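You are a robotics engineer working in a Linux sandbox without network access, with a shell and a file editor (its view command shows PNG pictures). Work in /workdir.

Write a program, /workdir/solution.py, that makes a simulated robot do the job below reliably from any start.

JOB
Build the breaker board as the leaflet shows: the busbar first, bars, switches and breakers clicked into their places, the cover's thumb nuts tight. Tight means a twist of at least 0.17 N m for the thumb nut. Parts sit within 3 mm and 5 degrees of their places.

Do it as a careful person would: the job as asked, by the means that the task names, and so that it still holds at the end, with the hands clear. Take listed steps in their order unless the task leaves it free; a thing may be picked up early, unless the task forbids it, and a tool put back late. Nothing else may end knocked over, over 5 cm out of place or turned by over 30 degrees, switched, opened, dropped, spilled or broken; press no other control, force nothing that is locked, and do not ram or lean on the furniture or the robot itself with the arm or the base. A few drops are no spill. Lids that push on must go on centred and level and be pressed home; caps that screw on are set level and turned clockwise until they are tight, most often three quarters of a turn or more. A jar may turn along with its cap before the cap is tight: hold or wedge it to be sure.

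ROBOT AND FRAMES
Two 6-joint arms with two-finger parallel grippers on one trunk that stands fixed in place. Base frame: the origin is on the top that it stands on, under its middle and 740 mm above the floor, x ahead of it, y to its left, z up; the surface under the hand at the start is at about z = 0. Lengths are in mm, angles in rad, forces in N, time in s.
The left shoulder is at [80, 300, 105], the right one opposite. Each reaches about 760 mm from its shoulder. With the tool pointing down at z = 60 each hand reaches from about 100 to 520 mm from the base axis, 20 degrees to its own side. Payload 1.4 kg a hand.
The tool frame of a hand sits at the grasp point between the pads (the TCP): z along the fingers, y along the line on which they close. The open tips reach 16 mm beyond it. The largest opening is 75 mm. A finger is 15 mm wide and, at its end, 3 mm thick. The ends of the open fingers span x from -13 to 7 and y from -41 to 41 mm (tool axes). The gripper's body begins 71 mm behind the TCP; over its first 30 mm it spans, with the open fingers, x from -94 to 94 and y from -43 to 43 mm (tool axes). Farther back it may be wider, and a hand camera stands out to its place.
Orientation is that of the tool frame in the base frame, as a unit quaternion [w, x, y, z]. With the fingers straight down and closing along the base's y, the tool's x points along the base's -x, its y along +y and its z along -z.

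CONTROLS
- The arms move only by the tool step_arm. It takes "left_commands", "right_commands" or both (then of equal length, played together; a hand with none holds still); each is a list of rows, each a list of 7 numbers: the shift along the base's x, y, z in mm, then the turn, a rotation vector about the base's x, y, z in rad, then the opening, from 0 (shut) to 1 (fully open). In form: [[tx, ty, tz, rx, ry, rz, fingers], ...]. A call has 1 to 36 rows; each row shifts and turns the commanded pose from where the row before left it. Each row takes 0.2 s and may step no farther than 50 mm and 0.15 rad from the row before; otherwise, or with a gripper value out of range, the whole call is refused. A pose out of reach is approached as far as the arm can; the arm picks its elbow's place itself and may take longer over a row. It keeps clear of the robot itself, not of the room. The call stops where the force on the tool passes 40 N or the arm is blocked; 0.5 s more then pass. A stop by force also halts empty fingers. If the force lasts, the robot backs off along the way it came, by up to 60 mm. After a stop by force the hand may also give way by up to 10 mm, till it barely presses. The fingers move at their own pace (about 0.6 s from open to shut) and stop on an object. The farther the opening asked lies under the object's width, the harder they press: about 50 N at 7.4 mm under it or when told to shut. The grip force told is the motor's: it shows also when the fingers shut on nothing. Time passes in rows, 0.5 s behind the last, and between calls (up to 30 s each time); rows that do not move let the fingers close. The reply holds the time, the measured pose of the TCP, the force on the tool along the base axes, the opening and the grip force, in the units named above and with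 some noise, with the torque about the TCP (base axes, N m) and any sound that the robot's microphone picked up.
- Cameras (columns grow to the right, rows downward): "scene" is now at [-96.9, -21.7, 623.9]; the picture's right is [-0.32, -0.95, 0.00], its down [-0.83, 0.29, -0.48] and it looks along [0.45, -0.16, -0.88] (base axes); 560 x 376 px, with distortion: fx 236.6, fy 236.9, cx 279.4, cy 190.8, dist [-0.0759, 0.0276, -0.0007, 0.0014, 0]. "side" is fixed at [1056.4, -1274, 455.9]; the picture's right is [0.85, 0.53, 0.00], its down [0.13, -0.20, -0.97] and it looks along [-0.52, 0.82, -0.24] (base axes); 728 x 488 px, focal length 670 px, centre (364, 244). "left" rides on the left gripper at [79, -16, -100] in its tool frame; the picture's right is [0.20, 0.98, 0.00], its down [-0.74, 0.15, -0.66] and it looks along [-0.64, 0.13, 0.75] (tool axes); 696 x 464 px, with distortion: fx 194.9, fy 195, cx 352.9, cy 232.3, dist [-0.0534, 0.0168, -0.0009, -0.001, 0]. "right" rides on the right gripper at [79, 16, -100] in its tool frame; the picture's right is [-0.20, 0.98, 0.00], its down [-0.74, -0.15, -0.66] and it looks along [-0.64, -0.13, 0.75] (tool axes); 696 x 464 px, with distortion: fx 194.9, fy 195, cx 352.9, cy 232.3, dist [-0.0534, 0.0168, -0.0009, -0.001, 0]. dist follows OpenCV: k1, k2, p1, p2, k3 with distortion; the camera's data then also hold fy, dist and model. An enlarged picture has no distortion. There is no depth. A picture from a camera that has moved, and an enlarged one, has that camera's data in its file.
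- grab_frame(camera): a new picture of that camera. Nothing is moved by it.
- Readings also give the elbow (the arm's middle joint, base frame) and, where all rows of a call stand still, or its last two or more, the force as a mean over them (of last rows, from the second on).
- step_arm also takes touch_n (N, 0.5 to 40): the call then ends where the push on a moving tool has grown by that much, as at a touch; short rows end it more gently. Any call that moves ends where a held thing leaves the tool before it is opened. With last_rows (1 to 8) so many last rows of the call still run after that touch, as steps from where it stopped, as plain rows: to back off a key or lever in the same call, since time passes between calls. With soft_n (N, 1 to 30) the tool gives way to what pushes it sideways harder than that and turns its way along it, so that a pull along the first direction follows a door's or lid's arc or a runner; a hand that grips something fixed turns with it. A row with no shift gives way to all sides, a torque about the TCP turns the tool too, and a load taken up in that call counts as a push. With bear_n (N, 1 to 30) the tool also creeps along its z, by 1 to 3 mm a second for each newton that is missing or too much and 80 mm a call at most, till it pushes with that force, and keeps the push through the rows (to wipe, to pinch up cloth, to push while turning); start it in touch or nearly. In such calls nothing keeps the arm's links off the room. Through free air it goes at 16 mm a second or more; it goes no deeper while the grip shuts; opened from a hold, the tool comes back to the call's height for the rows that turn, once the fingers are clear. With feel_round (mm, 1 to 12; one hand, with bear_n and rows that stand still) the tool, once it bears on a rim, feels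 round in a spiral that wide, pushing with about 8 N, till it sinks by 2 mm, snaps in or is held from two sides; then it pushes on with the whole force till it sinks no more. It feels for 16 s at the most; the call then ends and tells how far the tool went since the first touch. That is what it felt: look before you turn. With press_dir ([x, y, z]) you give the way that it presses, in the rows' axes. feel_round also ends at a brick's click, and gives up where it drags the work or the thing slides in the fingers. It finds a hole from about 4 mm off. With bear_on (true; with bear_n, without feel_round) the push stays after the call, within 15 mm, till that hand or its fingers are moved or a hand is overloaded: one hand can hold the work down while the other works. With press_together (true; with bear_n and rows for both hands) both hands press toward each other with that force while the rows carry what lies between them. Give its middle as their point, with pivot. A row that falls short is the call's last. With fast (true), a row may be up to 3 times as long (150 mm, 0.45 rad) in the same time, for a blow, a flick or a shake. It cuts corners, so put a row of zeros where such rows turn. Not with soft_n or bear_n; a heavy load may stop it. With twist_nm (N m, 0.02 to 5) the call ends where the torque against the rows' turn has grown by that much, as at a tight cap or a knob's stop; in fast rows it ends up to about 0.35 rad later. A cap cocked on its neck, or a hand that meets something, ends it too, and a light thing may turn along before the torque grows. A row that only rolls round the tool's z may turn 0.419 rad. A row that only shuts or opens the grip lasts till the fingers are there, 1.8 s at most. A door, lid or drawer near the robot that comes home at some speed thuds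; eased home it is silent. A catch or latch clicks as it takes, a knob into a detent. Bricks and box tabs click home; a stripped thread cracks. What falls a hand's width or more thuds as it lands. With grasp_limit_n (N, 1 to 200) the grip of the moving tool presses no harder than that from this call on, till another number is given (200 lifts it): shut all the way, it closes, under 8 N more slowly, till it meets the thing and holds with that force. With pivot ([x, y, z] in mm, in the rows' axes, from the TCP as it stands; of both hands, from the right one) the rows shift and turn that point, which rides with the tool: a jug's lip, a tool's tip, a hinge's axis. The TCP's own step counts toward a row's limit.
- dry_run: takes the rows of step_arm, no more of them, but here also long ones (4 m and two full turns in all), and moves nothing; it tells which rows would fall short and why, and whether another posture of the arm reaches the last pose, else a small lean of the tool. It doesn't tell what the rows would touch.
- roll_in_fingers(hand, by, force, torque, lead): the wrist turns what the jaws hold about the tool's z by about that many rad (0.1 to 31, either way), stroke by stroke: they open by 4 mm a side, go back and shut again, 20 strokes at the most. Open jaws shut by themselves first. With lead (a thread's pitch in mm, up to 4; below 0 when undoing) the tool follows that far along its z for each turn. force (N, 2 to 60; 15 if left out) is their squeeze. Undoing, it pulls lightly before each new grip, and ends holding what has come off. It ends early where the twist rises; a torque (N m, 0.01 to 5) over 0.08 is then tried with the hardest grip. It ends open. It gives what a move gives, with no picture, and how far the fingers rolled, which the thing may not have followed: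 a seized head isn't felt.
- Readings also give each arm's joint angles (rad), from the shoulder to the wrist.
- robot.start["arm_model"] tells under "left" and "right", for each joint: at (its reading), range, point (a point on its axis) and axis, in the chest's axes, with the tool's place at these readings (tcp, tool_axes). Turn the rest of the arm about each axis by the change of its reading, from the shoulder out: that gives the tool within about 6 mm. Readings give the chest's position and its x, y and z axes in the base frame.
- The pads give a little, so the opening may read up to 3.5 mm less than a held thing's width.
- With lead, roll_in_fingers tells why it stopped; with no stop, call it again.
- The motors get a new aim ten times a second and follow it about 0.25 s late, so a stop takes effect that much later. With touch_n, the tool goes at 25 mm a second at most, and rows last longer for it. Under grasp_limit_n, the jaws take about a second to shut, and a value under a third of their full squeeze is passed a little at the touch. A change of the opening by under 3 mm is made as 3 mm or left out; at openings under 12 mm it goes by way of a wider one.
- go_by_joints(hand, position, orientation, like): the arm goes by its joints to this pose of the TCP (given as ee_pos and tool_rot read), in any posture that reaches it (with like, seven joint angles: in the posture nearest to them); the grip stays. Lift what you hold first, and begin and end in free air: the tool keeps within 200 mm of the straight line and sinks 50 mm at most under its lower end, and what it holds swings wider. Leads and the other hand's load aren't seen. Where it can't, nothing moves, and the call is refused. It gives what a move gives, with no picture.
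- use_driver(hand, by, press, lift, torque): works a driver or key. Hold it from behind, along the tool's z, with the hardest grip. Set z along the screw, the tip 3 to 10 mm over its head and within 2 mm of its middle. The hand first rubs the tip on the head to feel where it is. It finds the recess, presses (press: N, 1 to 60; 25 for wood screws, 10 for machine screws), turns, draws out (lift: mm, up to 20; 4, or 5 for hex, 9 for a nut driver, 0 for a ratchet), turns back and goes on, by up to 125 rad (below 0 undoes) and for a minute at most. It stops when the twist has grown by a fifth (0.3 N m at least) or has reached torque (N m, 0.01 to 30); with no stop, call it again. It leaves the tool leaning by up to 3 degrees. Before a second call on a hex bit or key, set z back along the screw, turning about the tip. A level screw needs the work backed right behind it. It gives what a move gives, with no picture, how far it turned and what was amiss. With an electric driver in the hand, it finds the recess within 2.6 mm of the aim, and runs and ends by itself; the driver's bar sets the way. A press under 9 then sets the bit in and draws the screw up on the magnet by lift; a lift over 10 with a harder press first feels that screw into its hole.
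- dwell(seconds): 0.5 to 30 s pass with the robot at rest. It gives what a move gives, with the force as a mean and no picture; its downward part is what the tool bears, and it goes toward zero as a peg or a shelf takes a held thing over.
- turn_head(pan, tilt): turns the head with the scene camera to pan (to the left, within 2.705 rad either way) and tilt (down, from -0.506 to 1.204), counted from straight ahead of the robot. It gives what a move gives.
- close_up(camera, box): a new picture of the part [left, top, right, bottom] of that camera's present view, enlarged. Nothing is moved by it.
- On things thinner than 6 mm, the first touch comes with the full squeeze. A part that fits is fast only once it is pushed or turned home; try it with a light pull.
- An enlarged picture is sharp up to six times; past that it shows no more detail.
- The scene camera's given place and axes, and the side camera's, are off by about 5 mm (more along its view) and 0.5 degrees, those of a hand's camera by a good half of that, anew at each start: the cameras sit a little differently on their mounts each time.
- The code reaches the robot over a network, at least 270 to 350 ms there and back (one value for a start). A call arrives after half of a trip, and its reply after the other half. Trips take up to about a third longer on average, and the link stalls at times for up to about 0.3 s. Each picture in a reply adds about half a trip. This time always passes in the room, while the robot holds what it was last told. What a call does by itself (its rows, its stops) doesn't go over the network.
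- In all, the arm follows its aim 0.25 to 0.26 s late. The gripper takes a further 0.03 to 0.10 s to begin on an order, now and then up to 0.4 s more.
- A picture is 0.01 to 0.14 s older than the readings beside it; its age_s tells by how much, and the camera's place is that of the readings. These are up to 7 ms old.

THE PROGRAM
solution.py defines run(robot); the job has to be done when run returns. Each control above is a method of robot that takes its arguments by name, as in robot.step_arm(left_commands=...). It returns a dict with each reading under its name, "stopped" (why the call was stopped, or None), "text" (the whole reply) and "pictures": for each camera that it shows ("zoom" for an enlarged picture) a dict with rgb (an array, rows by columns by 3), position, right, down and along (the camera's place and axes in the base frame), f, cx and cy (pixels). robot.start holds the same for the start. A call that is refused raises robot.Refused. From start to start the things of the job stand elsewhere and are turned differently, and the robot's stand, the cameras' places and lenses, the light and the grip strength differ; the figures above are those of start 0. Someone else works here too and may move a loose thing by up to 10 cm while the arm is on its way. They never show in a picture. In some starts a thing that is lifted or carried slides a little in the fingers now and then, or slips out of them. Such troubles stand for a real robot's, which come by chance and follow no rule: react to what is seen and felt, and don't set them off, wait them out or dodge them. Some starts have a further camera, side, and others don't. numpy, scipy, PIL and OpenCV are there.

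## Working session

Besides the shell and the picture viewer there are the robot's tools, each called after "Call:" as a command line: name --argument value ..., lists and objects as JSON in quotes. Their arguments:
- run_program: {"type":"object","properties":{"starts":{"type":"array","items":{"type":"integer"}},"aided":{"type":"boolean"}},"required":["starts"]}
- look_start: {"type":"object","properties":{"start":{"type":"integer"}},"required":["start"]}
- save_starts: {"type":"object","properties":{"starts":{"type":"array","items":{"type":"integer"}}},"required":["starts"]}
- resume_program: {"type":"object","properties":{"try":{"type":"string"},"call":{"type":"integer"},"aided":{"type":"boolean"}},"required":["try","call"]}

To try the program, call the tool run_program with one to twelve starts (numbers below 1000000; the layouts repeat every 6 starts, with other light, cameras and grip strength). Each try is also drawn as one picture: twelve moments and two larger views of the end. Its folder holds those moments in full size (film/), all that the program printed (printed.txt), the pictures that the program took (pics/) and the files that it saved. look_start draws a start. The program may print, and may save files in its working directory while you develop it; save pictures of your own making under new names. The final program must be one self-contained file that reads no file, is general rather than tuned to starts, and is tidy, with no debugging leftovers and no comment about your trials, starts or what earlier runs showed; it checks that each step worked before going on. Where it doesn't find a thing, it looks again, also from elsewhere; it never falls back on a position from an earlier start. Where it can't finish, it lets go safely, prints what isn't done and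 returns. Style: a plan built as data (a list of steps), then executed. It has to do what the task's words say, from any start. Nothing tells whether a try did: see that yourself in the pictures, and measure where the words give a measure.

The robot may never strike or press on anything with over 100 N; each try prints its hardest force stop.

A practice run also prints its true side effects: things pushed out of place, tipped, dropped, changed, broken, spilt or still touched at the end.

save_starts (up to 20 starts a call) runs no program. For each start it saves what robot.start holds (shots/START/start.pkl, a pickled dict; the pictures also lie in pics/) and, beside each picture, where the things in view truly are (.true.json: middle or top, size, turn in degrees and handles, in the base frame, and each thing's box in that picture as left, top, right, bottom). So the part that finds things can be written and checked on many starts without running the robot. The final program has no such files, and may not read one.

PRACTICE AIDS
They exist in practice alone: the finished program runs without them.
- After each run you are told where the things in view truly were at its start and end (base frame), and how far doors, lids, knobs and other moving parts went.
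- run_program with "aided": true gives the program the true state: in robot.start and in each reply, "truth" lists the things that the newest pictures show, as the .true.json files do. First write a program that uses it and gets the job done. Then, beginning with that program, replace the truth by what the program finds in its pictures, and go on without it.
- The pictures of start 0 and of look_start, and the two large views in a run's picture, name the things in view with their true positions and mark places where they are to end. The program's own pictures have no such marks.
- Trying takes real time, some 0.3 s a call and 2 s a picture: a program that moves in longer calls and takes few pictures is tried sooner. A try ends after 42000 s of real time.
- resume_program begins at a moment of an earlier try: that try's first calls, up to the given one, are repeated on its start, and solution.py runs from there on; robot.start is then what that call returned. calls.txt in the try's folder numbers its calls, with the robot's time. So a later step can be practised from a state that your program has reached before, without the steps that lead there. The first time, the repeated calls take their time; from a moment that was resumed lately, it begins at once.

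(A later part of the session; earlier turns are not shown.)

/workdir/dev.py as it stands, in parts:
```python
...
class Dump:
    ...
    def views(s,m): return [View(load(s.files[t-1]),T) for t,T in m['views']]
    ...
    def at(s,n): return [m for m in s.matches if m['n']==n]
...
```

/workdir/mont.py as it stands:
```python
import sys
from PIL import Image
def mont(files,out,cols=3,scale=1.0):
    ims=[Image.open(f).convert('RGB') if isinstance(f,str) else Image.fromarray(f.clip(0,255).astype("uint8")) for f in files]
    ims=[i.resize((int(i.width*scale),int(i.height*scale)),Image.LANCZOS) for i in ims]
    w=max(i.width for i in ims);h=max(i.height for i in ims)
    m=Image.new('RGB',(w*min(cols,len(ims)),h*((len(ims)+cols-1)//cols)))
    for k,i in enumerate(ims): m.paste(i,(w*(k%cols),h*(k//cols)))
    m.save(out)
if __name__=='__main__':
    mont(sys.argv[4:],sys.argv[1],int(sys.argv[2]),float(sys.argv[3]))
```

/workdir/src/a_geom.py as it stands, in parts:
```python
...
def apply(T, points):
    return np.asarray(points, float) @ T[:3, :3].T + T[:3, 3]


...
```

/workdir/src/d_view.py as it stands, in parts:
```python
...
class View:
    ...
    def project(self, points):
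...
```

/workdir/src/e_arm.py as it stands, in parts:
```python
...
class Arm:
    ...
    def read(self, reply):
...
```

```bash
cd /workdir && cat src/h_hand.py; cat exp/harness.py; cat mk lg
```

```text
# ---------------------------------------------------------------- taking things and putting them down

def park(world, arm):
    if np.abs(arm.q - arm.home).max() > 0.1:
        travel(world, arm, arm.home)


def go(world, arm, tool):
    """Brings one hand to a pose, with the other one out of its way."""
    for other in world.arms:
        if other is not arm:
            park(world, other)
    travel(world, arm, arm.angles(tool))


def sight_neighbours(world, arm, view, point, *leave_out):
    for other in world.loose:
        if other not in leave_out and other.shape.distance(apply(inv(other.T), [point]))[0] < 70:
            world.sight(arm, [view], other)


def inspect(world, arm, thing):
    views = arm.snap(*thing.regions(12))
    if thing.on_board:
        sight_board(world, arm, views)
    if not world.sight(arm, views, thing):
        thing.on_board = False
        world.blanks.append(thing.T)
        raise Trouble(f'the {thing.kind.name} is not where it was')
    return views


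def take(world, thing, option):
    arm, grasp = option.arm, option.grasp
    thing.T, world.handled = option.start, thing.kind
    tool = lambda back: thing.T @ grasp.T @ shift(0, 0, -back)
    arm.grip = min(FULL_OPENING, grasp.width + (TIGHT_PLAY if thing.on_board else JAW_PLAY))
    go(world, arm, tool(APPROACH) if arm.room(tool(APPROACH)) > 0.01 else arm.lifted(tool(0), 25))
    views = inspect(world, arm, thing)
    one_way = thing.kind.folds == 1 and thing.upright()
    if one_way and way_round(views[0], thing.shape, thing.T, world.hiding(thing)) < -0.15:
        thing.T = thing.T @ turn(0, 0, math.pi)
        raise Trouble(f'the {thing.kind.name} stands the other way round')
    sight_neighbours(world, arm, views[0], apply(tool(0), (0, 0, FINGERTIP)), thing)
    arm.slide(tool(28))
    arm.settle(tool(28), tolerance(tool(28), tool(28), (5, 2.5, 6), 3), 4)
    inspect(world, arm, thing)
    arm.slide(tool(0), 6)
    there = arm.settle(tool(0), tolerance(tool(0), tool(0), (1.5, 1, 1.2), (1.5, 2, 1.5)))
    log('  at grasp', d6(tool(0), arm.tool()), arm.force)  #DBG
    if not there:
        raise Trouble(f'the fingers do not get round the {thing.kind.name}')
    arm.squeeze(0)
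    if not -3.5 < arm.opening - grasp.width < 3:
        raise Trouble(f'the fingers missed the {thing.kind.name}')
    arm.hold(thing, grasp)
    thing.on_board = False


def lift(world, arm):
    thing = arm.held
    arm.rise(25)
    guesses = [thing.T @ turn(arm.grasp.lean, 0, 0)] if arm.grasp.lean else ()
    if not world.sight_held(arm, arm.snap(*thing.regions(8)), 1.5, guesses):
        raise Trouble(f'the {thing.kind.name} does not sit well in the fingers')
    log('  in hand', d6(inv(arm.grasp.T), thing.in_hand), arm.opening)  #DBG
    if height_of(thing.shape, thing.T) < 8 and np.linalg.norm((thing.in_hand @ arm.grasp.T)[:3, 3]) > 14:
        let_go(arm, JAW_PLAY)
        raise Trouble(f'the {thing.kind.name} has not come up with the fingers')


def let_go(arm, play):
    """Opens the fingers by so much and draws them off the thing."""
    arm.held = None
    arm.squeeze(arm.opening + play)
    back = arm.tool() @ shift(0, 0, -25)
    arm.slide(back if arm.room(back, arm.q) > 0.02 else arm.lifted(arm.tool(), 25, arm.q), 8)


def put_down(world, arm, place):
    thing = arm.held
    tool = lambda height: moved(place, height * UP) @ inv(thing.in_hand)
    go(world, arm, arm.lifted(tool(0), 28))
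    views = arm.snap(*thing.regions(8))
    world.sight_held(arm, views, 1.5)
    sight_neighbours(world, arm, views[0], place[:3, 3], thing)
    arm.slide(tool(6), 6)
    arm.settle(tool(6), tolerance(tool(6), place, 5, 2.5), 4)
    arm.dip(height_of(thing.shape, thing.T) + 3, 2.5)
    log('  put down', d6(place, thing.T), arm.force)  #DBG
    if height_of(thing.shape, thing.T) > 9:
        world.shun(place[:3, 3])
        raise Trouble(f'something is in the way under the {thing.kind.name}')
    thing.rest_at(thing.kind.levelled(thing.T), 3, 2)
    arm.relax()
    let_go(arm, JAW_PLAY)
    inspect(world, arm, thing)
    thing.rest_at(thing.kind.levelled(thing.T), 4, 1.5)


# ---------------------------------------------------------------- putting parts into their places

TRIAL_OFFSETS = [(0, 0), (0, 0), (0, 0.9), (0, -0.9), (0.9, 0), (-0.9, 0),
                 (1.1, 1.1), (-1.1, -1.1), (1.1, -1.1), (-1.1, 1.1)]
NUT_TWIST = 0.32


def sight_board(world, arm, views):
    """Measures where the hand is, by the board and by the cover if that is on."""
    seen = [world.sight(arm, views[:1], thing) for thing in world.fixed if thing.kind.name == 'cover']
    if not any(seen + [world.sight(arm, views, world.board)]):
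        raise Trouble('the board is not seen from the hand')


def look(world, arm, slip=0.4):
    """Measures the board and the held part in the same pictures."""
    views = arm.snap(*arm.held.regions(14))
    sight_board(world, arm, views)
    if not (world.sight_held(arm, views, slip) or world.sight_held(arm, views, 4)):
        raise Trouble('the part is not seen in the fingers')


def height_over(seat, thing):
    """How far the higher end of a part is above its seat."""
    return apply(inv(seat) @ thing.T, [(a * thing.shape.high[0], 0, 0) for a in (-1, 1)])[:, 2].max()


def is_through(thing, seat, gate):
    depth = 3.5 if thing.shape.radius < 25 else min(1.5, gate / 8)
    return height_over(seat, thing) < gate - depth and np.linalg.norm(gap(seat, thing.T)[0][:2]) < 3.5


def back_out(arm, seat, gate):
    arm.slide(moved(arm.tool(), max(5, gate + 5 - height_over(seat, arm.held)) * UP), 6)


def lower_in(world, arm, seat, gates, offset):
    """Takes the held part down through each tight spot, lining it up just above; tells whether it got through."""
    thing = arm.held
    turns = (1.2, min(1.5, 50 / thing.shape.high[0]), min(0.5, 30 / thing.shape.high[0]))
    turns = (2, 2, 20) if thing.kind.folds > 2 else turns
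    for gate, bottom in zip(gates, [min(a - 3, b + 3) for a, b in zip(gates, gates[1:])] + [-2]):
        if is_through(thing, seat, gate):
            continue
        if height_over(seat, thing) < gate - 1:
            back_out(arm, seat, gate)
        entry = seat @ shift(*offset, gate)
        for again in (True, False):
            tool = entry @ inv(thing.in_hand)
            lined = arm.line_up(tool, tolerance(tool, entry, (0.4, 0.4, 9), turns), 4 if gate == gates[0] else 2.5)
            log('  lined', lined, d6(seat, thing.T))  #DBG
            if again:
                look(world, arm)
        arm.dip(height_over(seat, thing) - bottom)
        look(world, arm)
        log('  dipped', d6(seat, thing.T), arm.force)  #DBG
        if not is_through(thing, seat, gate):
            return False
    return True


def press(arm, most):
    """Pushes the held part down harder and harder, till a click is heard."""
    snaps = arm.heard['snap']
    for force in range(10, most + 1, 5):
        arm.press(force)
        log('  press', force, arm.force, arm.torque)  #DBG
        if arm.heard['snap'] > snaps or arm.stopped:
            break
    arm.relax()


def lay(world, arm, seat, force, snaps):
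    press(arm, force)
    look(world, arm)
    log('  laid', d6(seat, arm.held.T), height_over(seat, arm.held))  #DBG
    return height_over(seat, arm.held) < 5


def click(world, arm, seat, force, snaps):
    if arm.heard['snap'] == snaps:
        press(arm, force)
    else:
        arm.relax()
    return arm.heard['snap'] > snaps


def leave_on_board(arm, T):
    thing, arm.held = arm.held, None
    thing.T, thing.cov, thing.on_board = T, doubt(1.2, (0.5, 0.5, 0.5 if thing.kind.folds < 3 else 12)), True


def stroke(world, arm, nut, seat, tilt):
    """The joint angles along the longest clockwise turn of the hand round a nut."""
    out = -arm.inward(seat)
    frame = flat_pose(*seat[:2, 3], math.atan2(out[1], out[0]), seat[2, 3])
    hold, others = Grasp((0, 0, 7), NUT_WIDTH, 0, tilt, 0, 0).T, world.bodies(nut)
    halves = [], []
    for way, route in zip((1, -1), halves):
        for angle in np.arange(17) * 0.1 * way:
            tool = frame @ turn(0, 0, angle) @ hold
            q = arm.angles(tool, route[-1] if route else None)
            if arm.chain.room(q) < 0.1 or nearness(palm_shape(arm.side), tool, others, 15) < 15:
                break
            route.append(q)
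    return halves[0][:0:-1] + halves[1]


def screw(world, arm, seat, force, snaps):
    """Runs the nut down, stroke by stroke, with a grip so light that it slips before the thread can suffer."""
    nut = arm.held
    press(arm, force)
    strokes = [stroke(world, arm, nut, seat, tilt) for tilt in (0, 10, 20, 30)]
    route = next(s for s in strokes if len(s) >= max(map(len, strokes)) - 2)
    if len(route) < 5:
        raise Trouble('there is no room to turn the nut')
    leave_on_board(arm, seat @ shift(0, 0, 2))
    place, turned = lambda: int(np.argmin([np.abs(q - arm.q).max() for q in route])), 0.0
    while turned < 7 * math.tau:
        arm.squeeze(NUT_WIDTH + 18)
        arm.play(arm.lead(route[place()::-1]))
        arm.settle(arm.tool(route[0]), np.diag([0.5, 0.5, 0.5, 20, 20, 10]), 3)
        if np.linalg.norm(gap(arm.tool(), arm.tool(route[0]))[0]) > 8:
            raise Trouble('the hand is caught at the nut')
        arm.squeeze(NUT_WIDTH - 3)
        log('  grip', arm.opening, arm.tool()[:3, 3] - seat[:3, 3])  #DBG
        if arm.opening < NUT_WIDTH - 2:
            raise Trouble('the nut is not on its stud')
        arm.play(arm.lead(route[1:]), free=False, twist_nm=0.25)
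        turned += 0.1 * max(place(), 3)
        log('  turned', round(turned, 1), arm.force, np.round(100 * arm.torque), arm.tool()[:3, 3] - seat[:3, 3])  #DBG
        if (arm.stopped or arm.torque[2] > 0.2) and arm.twist(NUT_TWIST):
            arm.relax()
            return True
    raise Trouble('the nut does not get tight')


def range_error(arm, seat, gate):
    """A small part's distance from the camera is unsure; resting on its gate shows how far off that puts it."""
    eye, part = apply(inv(seat), [(arm.tool() @ arm.mount)[:3, 3], arm.held.T[:3, 3]])
    return np.clip((part - eye)[:2] * (part[2] - gate) / (part - eye)[2], -2, 2)


def bring(world, arm, step, seat):
    over = lambda aside, height: seat @ shift(aside, 0, height) @ inv(arm.held.in_hand)
    go(world, arm, over(2 * step.aside, step.rise))
    look(world, arm, 1.5)
    arm.slide(over(step.aside, step.gates[0] + 7), 6)


def install(world, arm, step, seat):
    thing = arm.held
    snaps, aim = arm.heard['snap'], vec(step.aside / 15, 0)
    for offset in TRIAL_OFFSETS:
        look(world, arm)
        if not lower_in(world, arm, seat, step.gates, aim + offset):
            if thing.shape.radius < 25:
                aim = range_error(arm, seat, step.gates[0])
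        elif step.fasten(world, arm, seat, step.force, snaps):
            if arm.held:
                leave_on_board(arm, seat)
            let_go(arm, TIGHT_PLAY)
            return
        back_out(arm, seat, step.gates[-1])
    raise Trouble(f'the {thing.kind.name} does not go in')


def press_home(world):
    """If a catch has been heard to let go, presses on the clicked parts, the last first, till it has taken again."""
    clicked = [(KINDS[name].pushing, place) for name, place in world.built if KINDS[name].pushing]
    undone = lambda: len(clicked) - sum(arm.heard['snap'] - arm.heard['pop'] for arm in world.arms)
    for pushing, place in reversed(clicked):
        if undone() <= 0:
            break
        tool = world.board.T @ shift(*place) @ pushing.T
        arm = world.handiest(tool)
        arm.grip = pushing.width
        go(world, arm, arm.lifted(tool, 35))
        sight_board(world, arm, arm.snap())
        arm.line_up(tool, tolerance(tool, tool, (1, 1.5, 9), 2), 6)
        arm.dip(9)
        log('  press home', place, d6(tool, arm.tool()))  #DBG
        press(arm, 45)
        arm.rise(35)
    world.arms[0].heard['snap'] += undone()


def check_seat(world, arm, thing, seat):
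    views = arm.snap(*thing.regions(14))
    sight_board(world, arm, views)
    if not world.sight(arm, views, thing):
        raise Trouble(f'the {thing.kind.name} is not seen in its place')
    d, w = gap(seat, thing.T)
    w = w[:2] if thing.kind.folds > 2 else w
    log('  seated', thing.kind.name, d6(seat, thing.T))  #DBG
    if np.linalg.norm(d) > 3 or np.linalg.norm(w) > math.radians(5):
        raise Trouble(f'the {thing.kind.name} does not sit in its place')


# ================================================================ dev harness
import pickle, copy, glob, traceback, time, os
np.set_printoptions(precision=1, suppress=True, linewidth=200)
SPY = None
def d6(A, B):
    D = inv(A) @ B; return np.r_[D[:3, 3], np.degrees(rotvec_of(D[:3, :3]))].round(1)
def log(*a):
    print(f'[{SPY.n}]', *a, file=SPY.file, flush=True)
    if a[0] in ('TROUBLE',):
        print(f'[{SPY.n}]', *a); SPY.troubles += 1
        if SPY.troubles >= MAX_TROUBLES: raise SystemExit
def describe(o):
    G = o.grasp.T; return f'{o.arm.side} cost {o.cost:.1f} tip {apply(G,(0,0,16)).round()} tilt {np.degrees(np.arccos(-G[2,2])):.0f} lean {np.degrees(o.grasp.lean):.0f} w {o.grasp.width:.0f}'
def checkpoint(step): log('STEP', PLAN.index(step), step.part, f't={SPY.t:.0f}')
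class Spy:
    def __init__(s, robot):
        s.r = robot; s.start = robot.start; s.Refused = robot.Refused; s.n = 0; s.w = None; s.states = {}; s.calls = []; s.matches = []; s.merged = []; s.t = 0; s.pics = 0; s.troubles = 0; s.seen = set()
        s.file = open('log.txt', 'w')
    def state(s):
        w = s.w; things = w.fixed + w.loose
        return copy.deepcopy(dict(arms=[{a: b for a, b in x.__dict__.items() if a not in ('robot', 'chain', 'held', 'grasp')} | {'graspv': x.grasp and x.grasp.__dict__} | {'heldi': things.index(x.held) if x.held in things else None} for x in w.arms],
            things=[{a: b for a, b in t.__dict__.items() if a not in ('kind', 'shape')} | {'name': t.kind.name, 'fixed': t in w.fixed} for t in things], merged=s.merged,
            handled=w.handled and w.handled.name, rest={a: b for a, b in w.__dict__.items() if a not in ('handled', 'robot', 'arms', 'stand', 'board', 'fixed', 'loose', 'elbow_room')}))
    def restore(s, saved, n):
        st = copy.deepcopy(saved['states'][n]); w = s.w; s.n = n; w.elbow_room = saved['elbow_room']; w.__dict__.update(st['rest']); things = []; w.handled = KINDS.get(st.get('handled'))
        for d in st['things']:
            t = Thing(KINDS[d.pop('name')], d['T'], 1, 1); (w.fixed if d.pop('fixed') else w.loose).append(t); t.__dict__.update(d); things.append(t)
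        w.board = next((t for t in w.fixed if t.kind.name == 'board'), None); s.merged = st['merged']
        if s.merged: w.board.shape = Shape(w.board.shape.solids + [x.shifted(p) for name, p in s.merged for x in KINDS[name].shape.solids], 3.0)
        for a, d in zip(w.arms, st['arms']):
            i = d.pop('heldi'); g = d.pop('graspv', None); a.grasp = Grasp((0, 0, 0), 0, 0, 0, 0, 0); a.grasp.__dict__.update(g or {}); a.__dict__.update(d); a.held = None if i is None else things[i]
    def __getattr__(s, name):
        def f(**k):
            if s.w: s.states[s.n] = s.state()
            try: r = getattr(s.r, name)(**k)
            except s.r.Refused as e:
                log('REFUSED', name, e); raise
            s.n += 1; s.t = r.get('t', s.t)
            for p in r.get('pictures', {}).values(): s.pics += 1; p['tag'] = s.pics
            s.calls.append((s.n, name, k, {a: b for a, b in r.items() if a != 'pictures'}))
            for u in r.get('truth') or []:
                key = (u['name'], tuple(np.round(u['centre'])), round(u['yaw']))
                if key not in s.seen: s.seen.add(key); log('      truth', u['name'], u['centre'], u['yaw'], {k: v for k, v in u.items() if k not in ('name', 'centre', 'yaw', 'box', 'size', 'handles')} or '')
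            if r.get('stopped') or r.get('heard') or name in ('roll_in_fingers',):
                log('   !', name, r.get('stopped'), [l for l in r['text'].split('\n') if not l.startswith(('t:', 'left_', 'right_', 'chest', 'head', 'right joints', 'left joints', 'truth'))])
            return r
        return f
    def save(s):
        s.states[s.n] = s.state()
        pickle.dump(dict(states=s.states, calls=s.calls, matches=s.matches, elbow_room=s.w.elbow_room, start={k: v for k, v in s.start.items()}, pics=s.pics), open('dump.pkl', 'wb'))
_build_in, _match, _view_init = World.build_in, World.match, View.__init__
def build_in(w, thing, place, merge):
    if merge: SPY.merged.append((thing.kind.name, place))
    _build_in(w, thing, place, merge)
def match(w, views, thing, cov, *a, **k):
    prior = thing.T; fit = _match(w, views, thing, cov, *a, **k)
    SPY.matches.append(dict(n=SPY.n, name=thing.kind.name, views=[(v.tag, v.T) for v in views], prior=prior, cov=cov, fit=fit and (fit.T, fit.score), merged=list(SPY.merged),
        others=[(t.kind.name, t.T) for t in w.fixed + w.loose if t is not thing], arms=[(x.side, x.opening, x.tool()) for x in w.arms]))
    return fit
def view_init(v, picture, T=None): _view_init(v, picture, T); v.tag = picture.get('tag')
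World.build_in, World.match, View.__init__ = build_in, match, view_init
RESUME, RESUMES, MAX_TROUBLES = None, [], 12
def main(world):
    why = None if RESUME else persist(world, prepare)
    for step in PLAN[max(0, len(world.built) - 1):]:
        why = why or persist(world, carry_out, step)
    persist(world, withdraw)
    print('why', why)
def run(robot):
    global SPY, RESUME
    SPY = Spy(robot); t0 = time.time(); c0 = time.process_time()
    for run_, n_ in RESUMES if robot.start['t'] > 0 else ():
        saved = pickle.load(open(glob.glob(f'/workdir/runs/{run_}*/dump.pkl')[0], 'rb'))
        if any(c[0] == n_ and abs(c[3].get('t', -9) - robot.start['t']) < 0.6 for c in saved['calls']): RESUME = (run_, n_); SPY.start = saved['start']; break
    SPY.w = w = World(SPY, [step.part for step in PLAN])
    if RESUME: SPY.restore(saved, RESUME[1])
    try: main(w)
    except SystemExit: pass
    except Exception: traceback.print_exc(); traceback.print_exc(file=SPY.file)
    SPY.save(); print(f'calls {SPY.n} pics {SPY.pics} sim {SPY.t:.0f}s real {time.time()-t0:.0f}s cpu {time.process_time()-c0:.0f}s built {len(PLAN)-sum(w.wanted.values())}')
#!/bin/bash
# ./mk [extra files]: dev build.  ./mk final: tidy build
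cd /workdir; S="src/a_geom.py src/b_shape.py src/c_models.py src/cc_kinds.py src/d_view.py src/dd_find.py src/e_arm.py src/f_world.py src/g_plan.py src/h_hand.py src/i_job.py"
if [ "$1" = final ]; then cat $S | grep -v '#DBG' > solution.py; else cat $S exp/harness.py "$@" > solution.py; fi
python3 -m py_compile solution.py
#!/usr/bin/env python3
# lg run start from to [pattern to drop]
import sys,re,glob
f=glob.glob(f'/workdir/runs/{sys.argv[1]}_start{sys.argv[2]}/log.txt')[0]; a,b=int(sys.argv[3]),int(sys.argv[4]); drop=sys.argv[5] if len(sys.argv)>5 else 'truth|find'
n=0
for l in open(f):
    m=re.match(r'\[(\d+)\]',l); n=int(m[1]) if m else n
    if a<=n<=b and not re.search(drop,l): print(re.sub(r'\[ ','[',re.sub(r'\s+',' ',l))[:170])
```

```bash
cd /workdir && ./lg 041 73 0 140 find | cut -c1-150 | grep -v "truth \(thumb\|yellow\|blue\|green\|red\|orange\|cover\|leaf\|torch\)" | head -90
```

```text
[1] truth comb busbar [339.0, -476.0, 10.0] -59.0 {'tilt': 0, 'foot_top_z': [0.0, 20.0]} 
[1] truth breaker board cover [636.0, -340.0, 41.0] -42.0 {'tilt': 0, 'foot_top_z': [0.0, 82.0]} 
[1] truth black main switch [251.0, 72.0, 37.0] -30.0 {'tilt': 0, 'foot_top_z': [0.0, 75.0]} 
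[2] mount right 0.58 [76.1 16.3 -93. ] 
[2] travel right [219. -599. 123.] height 0 spare 1 margins [22 22] 
[5] mount left 0.7 [76.4 -15.3 -100.6] 
[16] travel right [368. -188. 126.] height 0 spare 1 margins [22 22] 
[18] match board [(0.62, 332)] [3.6 12.1 1.7 2.2 0.1 -1.2] 
[18] STEP 0 busbar t=52 
[18] MOVE busbar [334.2 -471.7] right cost 0.0 tip [-3. 0. 4.] tilt 10 lean 0 w 7 direct 
[18] travel right [327. -460. 64.] height 0 spare 1 margins [22 22] 
[22] match busbar [(0.31, 894)] [6. -6.2 0.8 0.1 -0.8 -0.1] 
[26] match busbar [(0.31, 907)] [-0.3 -1.4 -0.8 -0. 0. -0.1] 
[28] at grasp [-0.2 0.3 -0.1 -0.1 -0. 0.1] [-0.1 0.2 0.5] 
[30] truth comb busbar [338.0, -476.0, 32.0] -59.0 {'tilt': 0, 'foot_top_z': [22.0, 42.0]} 
[31] truth comb busbar [337.0, -476.0, 32.0] -59.0 {'tilt': 0, 'foot_top_z': [22.0, 42.0]} 
[33] match busbar [(0.32, 478)] [0.3 -0.2 -0.3 0. 0. -0.2] 
[33] in hand [0.2 0. -0.2 -0.1 0.1 -0.1] 5.9 
[33] travel right [339. -211. 64.] height 70 spare 1 margins [22. 16.] 
[34] truth comb busbar [349.0, -218.0, 54.0] -45.0 {'tilt': 1, 'foot_top_z': [43.0, 65.0]} 
[37] match board [(0.73, 1179)] [-1.2 -0.7 -1.1 -0.1 0.4 -0.2] 
[37] match busbar [(0.29, 503)] [1.5 -0.1 -1. 0.5 -1.5 0.3] 
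[38] truth comb busbar [349.0, -214.0, 34.0] -45.0 {'tilt': 1, 'foot_top_z': [22.0, 45.0]} 
[41] truth comb busbar [349.0, -214.0, 33.0] -45.0 {'tilt': 1, 'foot_top_z': [22.0, 45.0]} 
[41] match board [(0.74, 1021)] [0.2 -1.2 -0.3 0. 0.3 -0.2] 
[41] match busbar [(0.29, 496)] [0.1 0.1 0. 0.2 -0.1 0. ] 
[42] truth comb busbar [349.0, -215.0, 29.0] -46.0 {'tilt': 1, 'foot_top_z': [17.0, 40.0]} 
[43] truth comb busbar [349.0, -215.0, 29.0] -45.0 {'tilt': 1, 'foot_top_z': [17.0, 40.0]} 
[43] lined True [0.9 0.9 14.2 0.5 -0.6 0.1] 
[46] match board [(0.74, 965)] [0.8 0.3 1.1 0.1 -0.2 -0. ] 
[46] match busbar [(0.29, 494)] [0. -0. -0.1 0.1 0. -0. ] 
[47] lined True [0.3 1.1 13.7 0.6 -0.4 -0.1] 
[48] truth comb busbar [348.0, -215.0, 21.0] -45.0 {'tilt': 2, 'foot_top_z': [9.0, 34.0]} 
[49] truth comb busbar [347.0, -214.0, 19.0] -45.0 {'tilt': 4, 'foot_top_z': [4.0, 34.0]} 
[52] match board [(0.73, 905)] [-1. -0.2 -1.6 -0.2 0. 0.1] 
[52] match busbar [(0.3, 473)] [1.3 -1.5 -0.3 -5.3 -0.9 0.6] 
[52] dipped [-0.2 -1.7 3.2 -6.3 0.3 0.6] [-2.1 -0.8 5.9] 
[53] press 10 [1.6 0.6 7.6] [0. 0.1 0.1] 
[54] press 15 [1.9 0.7 12.5] [0. 0. 0.1] 
[55] truth comb busbar [347.0, -215.0, 19.0] -45.0 {'tilt': 4, 'foot_top_z': [4.0, 34.0]} 
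[55] press 20 [2.7 0.5 17.2] [0.2 0.2 0.1] 
[56] press 25 [1.9 0.9 20.4] [0. -0.1 0.1] 
[60] match board [(0.73, 893)] [1.1 -0.7 0.7 0. -0. -0.2] 
[60] match busbar [(0.27, 461)] [0.6 -0.1 -0.3 -0.6 -0.4 -0. ] 
[60] laid [0.6 -1.8 3. -6.4 -0.4 0.5] 3.585707182957765 
[65] match board [(0.73, 1029)] [-1. 1.8 0.7 0.1 -0.1 0.3] 
[65] match busbar [(0.33, 546)] [2.7 -1.4 -1.3 -1.1 -0.3 0.4] 
[65] seated busbar [2.6 -1.4 -1.3 -1.1 -0.3 0.4] 
[65] TROUBLE the busbar does not sit in its place 
[67] travel right [216. -588. 124.] height 0 spare 1 margins [22 22] 
[79] STEP 0 busbar t=126 
[79] MOVE busbar [344.4 -217.8] right cost 0.0 tip [-3. 0. 4.] tilt 10 lean 0 w 7 direct 
[79] travel right [335. -207. 67.] height 95 spare 1 margins [22. 18.] 
[83] match board [(0.71, 1105)] [-0.4 -0.6 -0.8 -0.1 0.2 -0. ] 
[83] match busbar [(0.32, 632)] [0.9 -0.1 -0.8 -0.1 -0.1 -0. ] 
[87] match board [(0.68, 1027)] [1.2 -1.5 -0.3 -0.1 0. -0.2] 
[87] match busbar [(0.31, 734)] [0.4 -0.3 -0.2 -0.4 -0.1 0.1] 
[89] at grasp [0.3 0.5 -0.4 -0.1 -0.1 -0.1] [-1.3 -0.8 1.7] 
[93] match board [(0.74, 862)] [0.1 -0. 0. 0. -0.1 -0.1] 
[93] match busbar [(0.3, 434)] [-0.4 -0.1 0.6 -0. 1.1 0.4] 
[94] truth comb busbar [348.0, -216.0, 35.0] -45.0 {'tilt': 4, 'foot_top_z': [20.0, 49.0]} 
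[95] truth comb busbar [346.0, -213.0, 34.0] -46.0 {'tilt': 2, 'foot_top_z': [20.0, 47.0]} 
[96] truth comb busbar [347.0, -212.0, 34.0] -46.0 {'tilt': 2, 'foot_top_z': [20.0, 47.0]} 
[97] lined True [0.7 1.2 13.6 0.9 -0.3 0.2] 
[100] match board [(0.74, 986)] [-1.3 1. 0.6 0.1 0.1 0.3] 
[100] match busbar [(0.31, 537)] [0.2 -1.5 -0.9 -4.5 -0.5 0.2] 
[101] truth comb busbar [345.0, -210.0, 36.0] -45.0 {'tilt': 6, 'foot_top_z': [21.0, 50.0]} 
[102] truth comb busbar [345.0, -210.0, 35.0] -45.0 {'tilt': 6, 'foot_top_z': [21.0, 50.0]} 
[103] truth comb busbar [349.0, -209.0, 38.0] -45.0 {'tilt': 6, 'foot_top_z': [25.0, 52.0]} 
[104] truth comb busbar [348.0, -209.0, 35.0] -45.0 {'tilt': 6, 'foot_top_z': [21.0, 50.0]} 
[106] truth comb busbar [346.0, -210.0, 35.0] -45.0 {'tilt': 5, 'foot_top_z': [21.0, 50.0]} 
[107] lined True [0.5 0.8 13.6 0.3 -0.3 0.1] 
[108] truth comb busbar [347.0, -211.0, 28.0] -45.0 {'tilt': 5, 'foot_top_z': [14.0, 43.0]} 
[111] match board [(0.73, 997)] [0. -0.5 -1.3 -0. 0.2 -0.2] 
[111] match busbar [(0.29, 508)] [-0.3 -0.3 -0.3 -1. 0.5 -0. ] 
[111] dipped [0.5 0.1 6.2 -2.2 0.4 0.3] [-3.1 -0. 4.5] 
[112] truth comb busbar [345.0, -213.0, 23.0] -45.0 {'tilt': 4, 'foot_top_z': [9.0, 37.0]} 
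[112] press 10 [0.2 0.6 3.5] [-0. 0. 0.2] 
[113] truth comb busbar [345.0, -213.0, 20.0] -45.0 {'tilt': 4, 'foot_top_z': [5.0, 35.0]} 
[113] press 15 [2.8 0.3 7.3] [0.3 0.4 0.1] 
[114] truth comb busbar [344.0, -213.0, 19.0] -45.0 {'tilt': 4, 'foot_top_z': [4.0, 35.0]} 
[114] press 20 [2.9 0.7 17.5] [0.2 0.3 0.1] 
[115] press 25 [2.1 0.7 21.2] [-0. 0.1 0.1] 
[118] truth comb busbar [345.0, -213.0, 19.0] -45.0 {'tilt': 4, 'foot_top_z': [4.0, 35.0]} 
[119] match board [(0.75, 892)] [1.2 -0.4 0.8 0. -0.1 -0.2] 
[119] match busbar [(0.25, 442)] [0.5 0.3 0.1 1.1 0.2 0.4] 
[119] laid [0.8 -2.9 -2.8 -1.9 0.5 0.8] -2.0390087075624965 
[124] match board [(0.7, 1092)] [-0.9 1.1 0.3 -0. -0. 0.3] 
[124] match busbar [(0.36, 727)] [0.4 -1.5 -1.8 -1.8 0.1 0.4] 
[124] seated busbar [0.3 -1.4 -1.8 -1.7 0.1 0.4] 
```

```bash
cd /workdir && cat dev.py show.py stats.py; ls runs | tail -15
```

```text
exec(open('/workdir/src/a_geom.py').read())
import json,pickle,glob
from PIL import Image
from mont import mont
np.set_printoptions(precision=2,suppress=True,linewidth=170)
def load(f):
    f=f[:-4] if f.endswith('.png') else f
    c=json.load(open(f+'.json'))
    for k in('position','right','down','along','dist'):
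        if k in c: c[k]=np.array(c[k],float)
    c['rgb']=np.array(Image.open(f+'.png').convert('RGB')); return c
def pic(run,n): return load(glob.glob(f'/workdir/runs/{run}/pics/{n:03d}_*.png')[0])
def campose(c): return pose(np.array([c['right'],c['down'],c['along']]).T,c['position'])
def back(c,u,z):
    d=c['along']+c['right']*(u[0]-c['cx'])/c['f']+c['down']*(u[1]-c['cy'])/c['f']
    return c['position']+d*(z-c['position'][2])/d[2]
def rectify(c,T,xr,yr,s=4,grid=10):
    X,Y=np.meshgrid(np.arange(xr[0],xr[1],1/s),np.arange(yr[1],yr[0],-1/s))
    P=apply(inv(campose(c))@T,np.stack([X,Y,0*X],-1))
    im=cv2.remap(c['rgb'],(c['f']*P[...,0]/P[...,2]+c['cx']-.5).astype('f4'),(c['f']*P[...,1]/P[...,2]+c['cy']-.5).astype('f4'),cv2.INTER_CUBIC)
    return im
def gridded(im,xr,yr,s=4,grid=10):
    im=im.copy()
    for x in range(-(-xr[0]//grid)*grid,xr[1],grid):
        for y in range(-(-yr[0]//grid)*grid,yr[1],grid):
            cv2.circle(im,(int((x-xr[0])*s),int((yr[1]-y)*s)),1,(255,0,0),-1)
        if x%(2*grid)==0: cv2.putText(im,str(x),(int((x-xr[0])*s)-10,12),0,.4,(255,255,0))
    for y in range(-(-yr[0]//grid)*grid,yr[1],grid):
        if y%(2*grid)==0: cv2.putText(im,str(y),(0,int((yr[1]-y)*s)+4),0,.4,(255,255,0))
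    return im
for f in('b_shape','d_view'): exec(open(f'/workdir/src/{f}.py').read())
def draw(view,items,others=(),k=2):
    im=cv2.resize(view.rgb,None,fx=k,fy=k,interpolation=cv2.INTER_CUBIC)
    for shape,T in items:
        e=Edges(view,shape,T,[o for o in list(items)+list(others) if o[1] is not T],most=3000)
        for u in e.pixels: cv2.circle(im,tuple(((u+.5)*k*16-8).astype(int)),12,(255,0,0),-1,cv2.LINE_AA,4)
    return im
def shot(run,n):
    fs=sorted(glob.glob(f'/workdir/runs/{run}/pics/*.png')); out=[]
    for f in fs:
        k=int(f.split('/')[-1][:3])
        if k==n: out.append(View(load(f)))
        elif k>n and out:
            if 'zoom' not in f: break
            v=View(load(f))
            if np.linalg.norm(v.T[:3,3]-out[0].T[:3,3])<1: v.T=out[0].T; out.append(v)
    return out
def bundle(make,P,free,shots,Ts,spacing=2.037,iters=(7,5,4,4,3),others=None,prior=2.):
    P=dict(P); Ts=list(Ts); n=len(free)
    for reach in iters:
        S=Shape(make(P),spacing); Sd=[Shape(make({**P,k:P[k]+1e-4}),spacing) for k in free]
        A=np.eye(n)/prior**2; b=np.zeros(n); sc=[]
        for i,vs in enumerate(shots):
            oth=others[i] if others else ()
            f=fit_pose(vs,S,Ts[i],doubt(10,5),oth,reaches=(reach,),most=2500); T=Ts[i]=f.T; sc.append(f.score)
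            H=np.zeros((6+n,6+n)); g=np.zeros(6+n)
            for v in vs:
                e=Edges(v,S,T,oth,2500)
                if len(e)<5: continue
                pl,me=e.candidates(reach); sig=np.hypot(.6,.2*e.scale*reach/3)
                like=me*np.exp(-.5*(pl/sig[:,None]/1.5)**2); sh=like/(like.sum(1,keepdims=True)+.1)
                eye=apply(inv(T),v.T[:3,3]); J=e.jacobian(T,T[:3,3])
                Jd=np.stack([(((s.outline(eye)[1][e.index]-e.local)@T[:3,:3].T)*J[:,:3]).sum(1)/1e-4 for s in Sd],1)
                J=np.hstack([J,Jd]); w=e.weight/sig**2*.3
                H+=J.T@(J*(w*sh.sum(1))[:,None]); g+=J.T@(w*(sh*pl).sum(1))
            K=np.linalg.inv(H[:6,:6]+np.linalg.inv(doubt(10,5)))
            A+=H[6:,6:]-H[6:,:6]@K@H[:6,6:]; b+=g[6:]-H[6:,:6]@K@g[:6]
        d=np.linalg.solve(A,b)
        for k,x in zip(free,d): P[k]+=x
    sd=np.sqrt(np.diag(np.linalg.inv(A)))
    print(' '.join(f'{k}={P[k]:.2f}({s:.2f})' for k,s in zip(free,sd))); print('scores',np.array(sc))
    return P,Ts
def plot(series,w=500,h=350,title=''):
    im=np.full((h,w,3),255,np.uint8); X=np.concatenate([s[0] for s in series]);Y=np.concatenate([s[1] for s in series])
    x0,x1,y0,y1=X.min(),X.max()+1e-9,Y.min(),Y.max()+1e-9
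    f=lambda x,y:(int(40+(x-x0)/(x1-x0)*(w-50)),int(h-20-(y-y0)/(y1-y0)*(h-35)))
    for k in range(5):
        x=x0+(x1-x0)*k/4;y=y0+(y1-y0)*k/4
        cv2.line(im,f(x,y0),f(x,y1),(220,)*3);cv2.line(im,f(x0,y),f(x1,y),(220,)*3)
        cv2.putText(im,f'{x:.3g}',(f(x,y0)[0]-15,h-5),0,.35,(0,0,0));cv2.putText(im,f'{y:.3g}',(0,f(x0,y)[1]),0,.35,(0,0,0))
    cv2.putText(im,title,(60,12),0,.45,(0,0,0))
    for s,c in zip(series,[(0,0,255),(255,0,0),(0,160,0),(200,120,0),(160,0,160),(0,160,160)]):
        p=[f(x,y) for x,y in zip(*s)]
        cv2.polylines(im,[np.array(p)],False,c,1)
        for u in p: cv2.circle(im,u,2,c,-1)
    return im
def logged(run):
    """(call number, views, state after the following non-picture call's start) for each hand picture of a Spy run"""
    d=glob.glob(f'/workdir/runs/{run}*')[0]; L=pickle.load(open(d+'/log.pkl','rb')); S=pickle.load(open(d+'/states.pkl','rb'))
    fs=[f for f in sorted(glob.glob(d+'/pics/*.png')) if not f.split('/')[-1].startswith('000')]
    calls=[l for l in L if l[1] in('grab_frame','close_up')]; fs=fs[-len(calls):]; out=[]
    for (n,name,k,r),f in zip(calls,fs):
        if name=='grab_frame': out.append([n,k['camera'],[f]])
        elif out: out[-1][0]=n; out[-1][2].append(f)
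    res=[]
    for n,cam,ff in out:
        if cam in('left','right'):
            st=S[n]; a=st['arms'][cam]; c=Chain.__new__(Chain); c.__dict__.update(a['chainvars']); e=a['errors']
            tool=moved(c.forward(a['q']+e[:6]),e[6:9]+e[9:12],e[12:])
            res.append(dict(n=n,files=ff,cam=tool@a['mount'],tool=tool,opening=a['opening'],held=None if a['heldi'] is None else st['things'][a['heldi']]['name'],T={t['name']:t['T'] for t in st['things']},side=cam))
    return res
def views_of(s): return [View(load(f),s['cam']) for f in s['files']]
for f in('c_models','cc_kinds','dd_find'): exec(open(f'/workdir/src/{f}.py').read())
def pano(s,run='015'):
    fs=sorted(glob.glob(f'/workdir/runs/{run}_start{s}/pics/*zoom.png'))[-9:]; return stitched([load(fs[k]) for k in (4,1,3,5,7,0,2,6,8)])
def truth(s):
    t=[]
    for k in (s%6,s%6+6,s%6+12):
      for f in glob.glob(f'/workdir/shots/{k}/pics/*.true.json'):
        for u in json.load(open(f))['things']:
            if not any(u['centre']==v['centre'] for v in t): t.append(u)
    return t
def ground(v,u,z):
    d=v.T[:3,:3]@np.r_[(np.array(u)-v.centre)/v.focal,1]; return v.T[:3,3]+d*(z-v.T[2,3])/d[2]
def log(*a): print(*a)
def d6(A,B):
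    D=inv(A)@B; return np.r_[D[:3,3],np.degrees(rotvec_of(D[:3,:3]))].round(1)
for f in('e_arm','f_world','g_plan'): exec(open(f'/workdir/src/{f}.py').read())
class Fake:
    def __init__(s,n): s.start=pickle.load(open(f'/workdir/shots/{n}/start.pkl','rb'))
for f in('h_hand','i_job'): exec(open(f'/workdir/src/{f}.py').read())
class Dump:
    def __init__(s,run):
        s.dir=glob.glob(f'/workdir/runs/{run}*')[0]; s.__dict__.update(pickle.load(open(s.dir+'/dump.pkl','rb')))
        s.files=[f for f in sorted(glob.glob(s.dir+'/pics/*.png'),key=lambda f:int(f.split('/')[-1].split('_')[0])) if not f.split('/')[-1].startswith('000_')][-s.pics:]
    def views(s,m): return [View(load(s.files[t-1]),T) for t,T in m['views']]
    def shape(s,name,merged):
        sh=KINDS[name].shape
        return Shape(sh.solids+[x.shifted(p) for n,p in merged for x in KINDS[n].shape.solids],3.0) if name=='board' and merged else sh
    def others(s,m): return [(stand_shape(),np.eye(4))]+[(s.shape(n,m['merged']),T) for n,T in m['others']]+[b for side,o,T in m['arms'] for b in((fingers_shape(round(o)),T),(palm_shape(side),T))]
    def at(s,n): return [m for m in s.matches if m['n']==n]
    def overlay(s,n,which=None,k=1.0):
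        ims=None
        for m in s.at(n):
            vs=s.views(m); T=m['fit'][0] if m['fit'] else m['prior']
            if ims is None: ims={t:cv2.resize(v.rgb,None,fx=k,fy=k,interpolation=cv2.INTER_CUBIC) for (t,_),v in zip(m['views'],vs)}
            for (t,_),v in zip(m['views'],vs):
                if t in ims:
                    for u in Edges(v,s.shape(m['name'],m['merged']),T,s.others(m),2500).pixels: cv2.circle(ims[t],tuple((((u+.5)*k-.5)*16).astype(int)),10,(0,255,255) if m['name']=='board' else (255,0,255),-1,cv2.LINE_AA,4)
        ims=list(ims.values()); return ims if which is None else [ims[i] for i in which]
    def world(s,n):
        class R: start=s.start
        w=World(R,[st.part for st in PLAN]); st=pickle.loads(pickle.dumps(s.states[n])); w.elbow_room=s.elbow_room; w.__dict__.update(st['rest']); things=[]
        for d in st['things']:
            t=Thing(KINDS[d.pop('name')],d['T'],1,1); (w.fixed if d.pop('fixed') else w.loose).append(t); t.__dict__.update(d); things.append(t)
        w.board=next((t for t in w.fixed if t.kind.name=='board'),None); w.board and setattr(w.board,"shape",s.shape("board",st["merged"]))
        for a,d in zip(w.arms,st['arms']):
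            i=d.pop('heldi'); a.__dict__.update(d); a.held=None if i is None else things[i]
        return w
def pano2(run):
    fs=sorted(glob.glob(f'/workdir/runs/{run}*/pics/*zoom.png'),key=lambda f:int(f.split('/')[-1].split('_')[0]))[-9:]; v=stitched([load(f) for f in fs]); v.even_out(TABLE_SAMPLES); return v
def calls(run,a,b,side):
    D=Dump(run)
    for n,name,k,r in D.calls:
        if a<=n<=b and name=='step_arm' and side+'_commands' in k:
            rows=np.array(k[side+'_commands']); odd=[l[:200] for l in r['text'].split('\n') if not l.startswith(('t:','left_','right_','chest','head','right joints','left joints','truth'))]
            print(n,len(rows),rows[:,:3].sum(0).round(0),np.array(r[side+'_ee_pos']).round(0),np.array(r[side+'_joint angles'])[[0,1,3,4,5,6]],np.array(r[side+'_wrist_force']).round(0),r[side+'_width'],*odd)
def pano1(run):
    fs=sorted(glob.glob(f'/workdir/runs/{run}*/pics/*zoom.png'),key=lambda f:int(f.split('/')[-1].split('_')[0]))[2:11]; v=stitched([load(f) for f in fs]); v.even_out(TABLE_SAMPLES); return v
exec(open('/workdir/dev.py').read())
import sys
# show.py run cols k n[:i,j] ...
D=Dump(sys.argv[1]); ims=[]
for a in sys.argv[4:]:
    n,_,w=a.partition(':'); ims+=D.overlay(int(n),[int(x) for x in w.split(',')] if w else None,float(sys.argv[3]))
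mont(ims,'/workdir/pics/t.png',int(sys.argv[2]))
import sys,re,glob,collections
import numpy as np
run=sys.argv[1]; kinds=sys.argv[2:]
for f in sorted(glob.glob(f'runs/{run}_start*/log.txt')):
    out=[]; cur=None
    for l in open(f):
        m=re.match(r'\[(\d+)\] +(.*)',l)
        if not m: continue
        n,t=int(m[1]),m[2]
        if t.startswith('MOVE'):
            cur=any(k in t.split('[')[0] for k in kinds) and 'direct' in t
            if cur: out.append(f"\n   {n} {t[5:11]}:")
        elif cur:
            v=lambda: [float(x) for x in re.findall(r'-?\d+\.\d*',t)]
            if t.startswith('dipped'): a=v(); out.append(f'({a[0]:.1f} {a[1]:.1f} {a[2]:.1f})')
            elif 'heard' in t: out.append(re.search(r"heard: ([^']*)",t)[1].upper())
            elif t.startswith('press '): 
                if out[-1][0]=='p': out.pop()
                out.append('p'+t.split()[1])
            elif t.startswith('TROUBLE'): out.append('T'); cur=False
    print(f.split('/')[1][-2:],' '.join(out))
040_start69
040_start70
040_start71
041_start72
041_start73
041_start74
041_start75
041_start76
041_start77
041_start78
041_start79
041_start80
041_start81
041_start82
041_start83
```

```bash
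cd /workdir && python3 show.py 041_start73 3 0.9 46 60 65
```

```text
(no output)
```

View /workdir/pics/t.png

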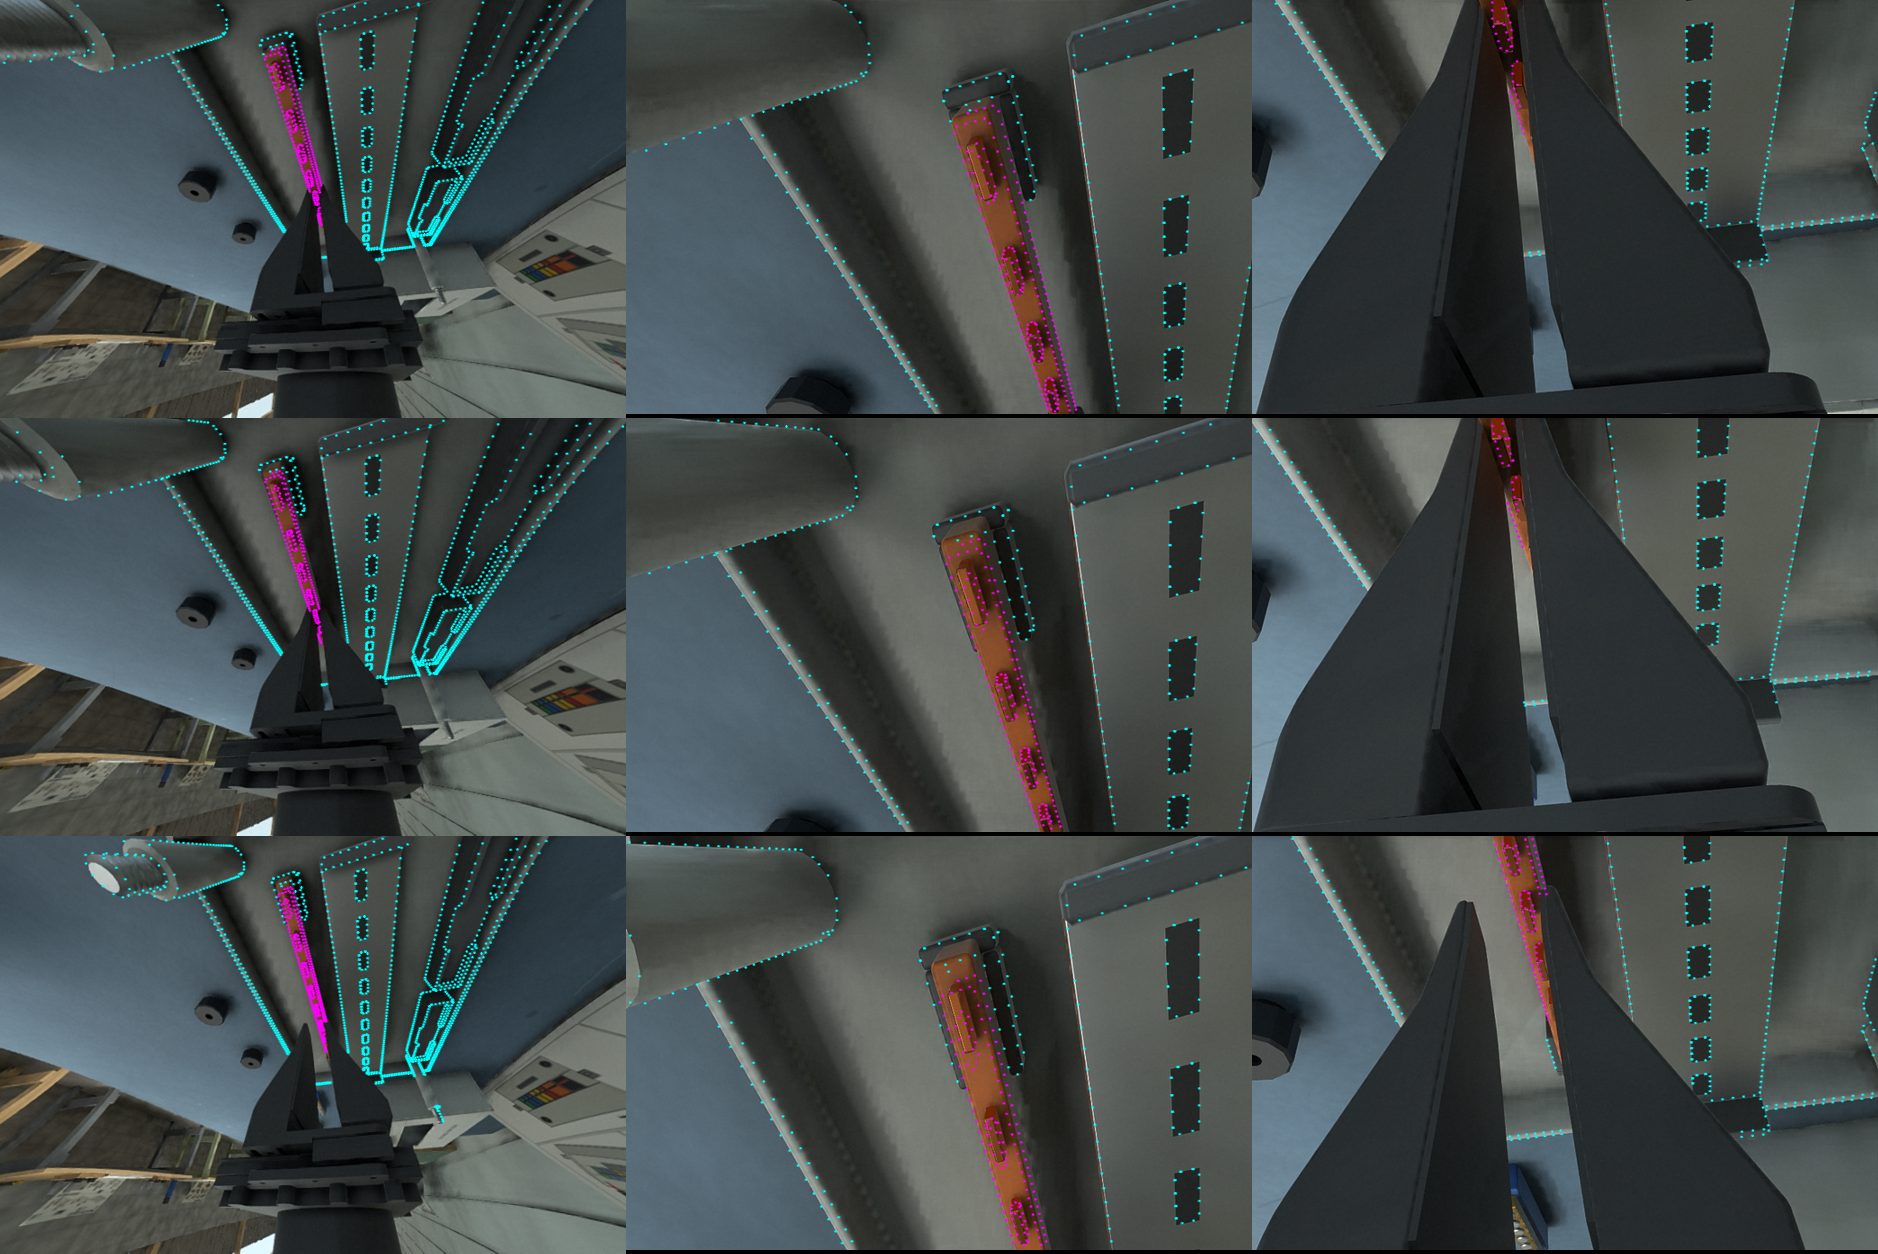

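```bash
cd /workdir && cat > /tmp/b1.py <<'E'
exec(open('/workdir/dev.py').read())
D=Dump('041_start73'); ims=[]
for n in (26,46,60):
    m=D.at(n)[-1]; vs=D.views(m); v=vs[1]
    T=m['fit'][0]; c=v.project(apply(T,[(75*s,0,14) for s in (-1,1)])); 
    c=min(c,key=lambda u:np.abs(u-(348,232)).max())
    x0,y0=int(max(0,c[0]-90)),int(max(0,c[1]-90))
    raw=cv2.resize(v.rgb[y0:y0+260,x0:x0+180],None,fx=3.4,fy=3.4,interpolation=cv2.INTER_CUBIC)
    ims.append(np.clip(raw*1.5,0,255).astype('u1'))
mont(ims,'/workdir/pics/t.png',3)
E
python3 /tmp/b1.py
```

```text
(no output)
```

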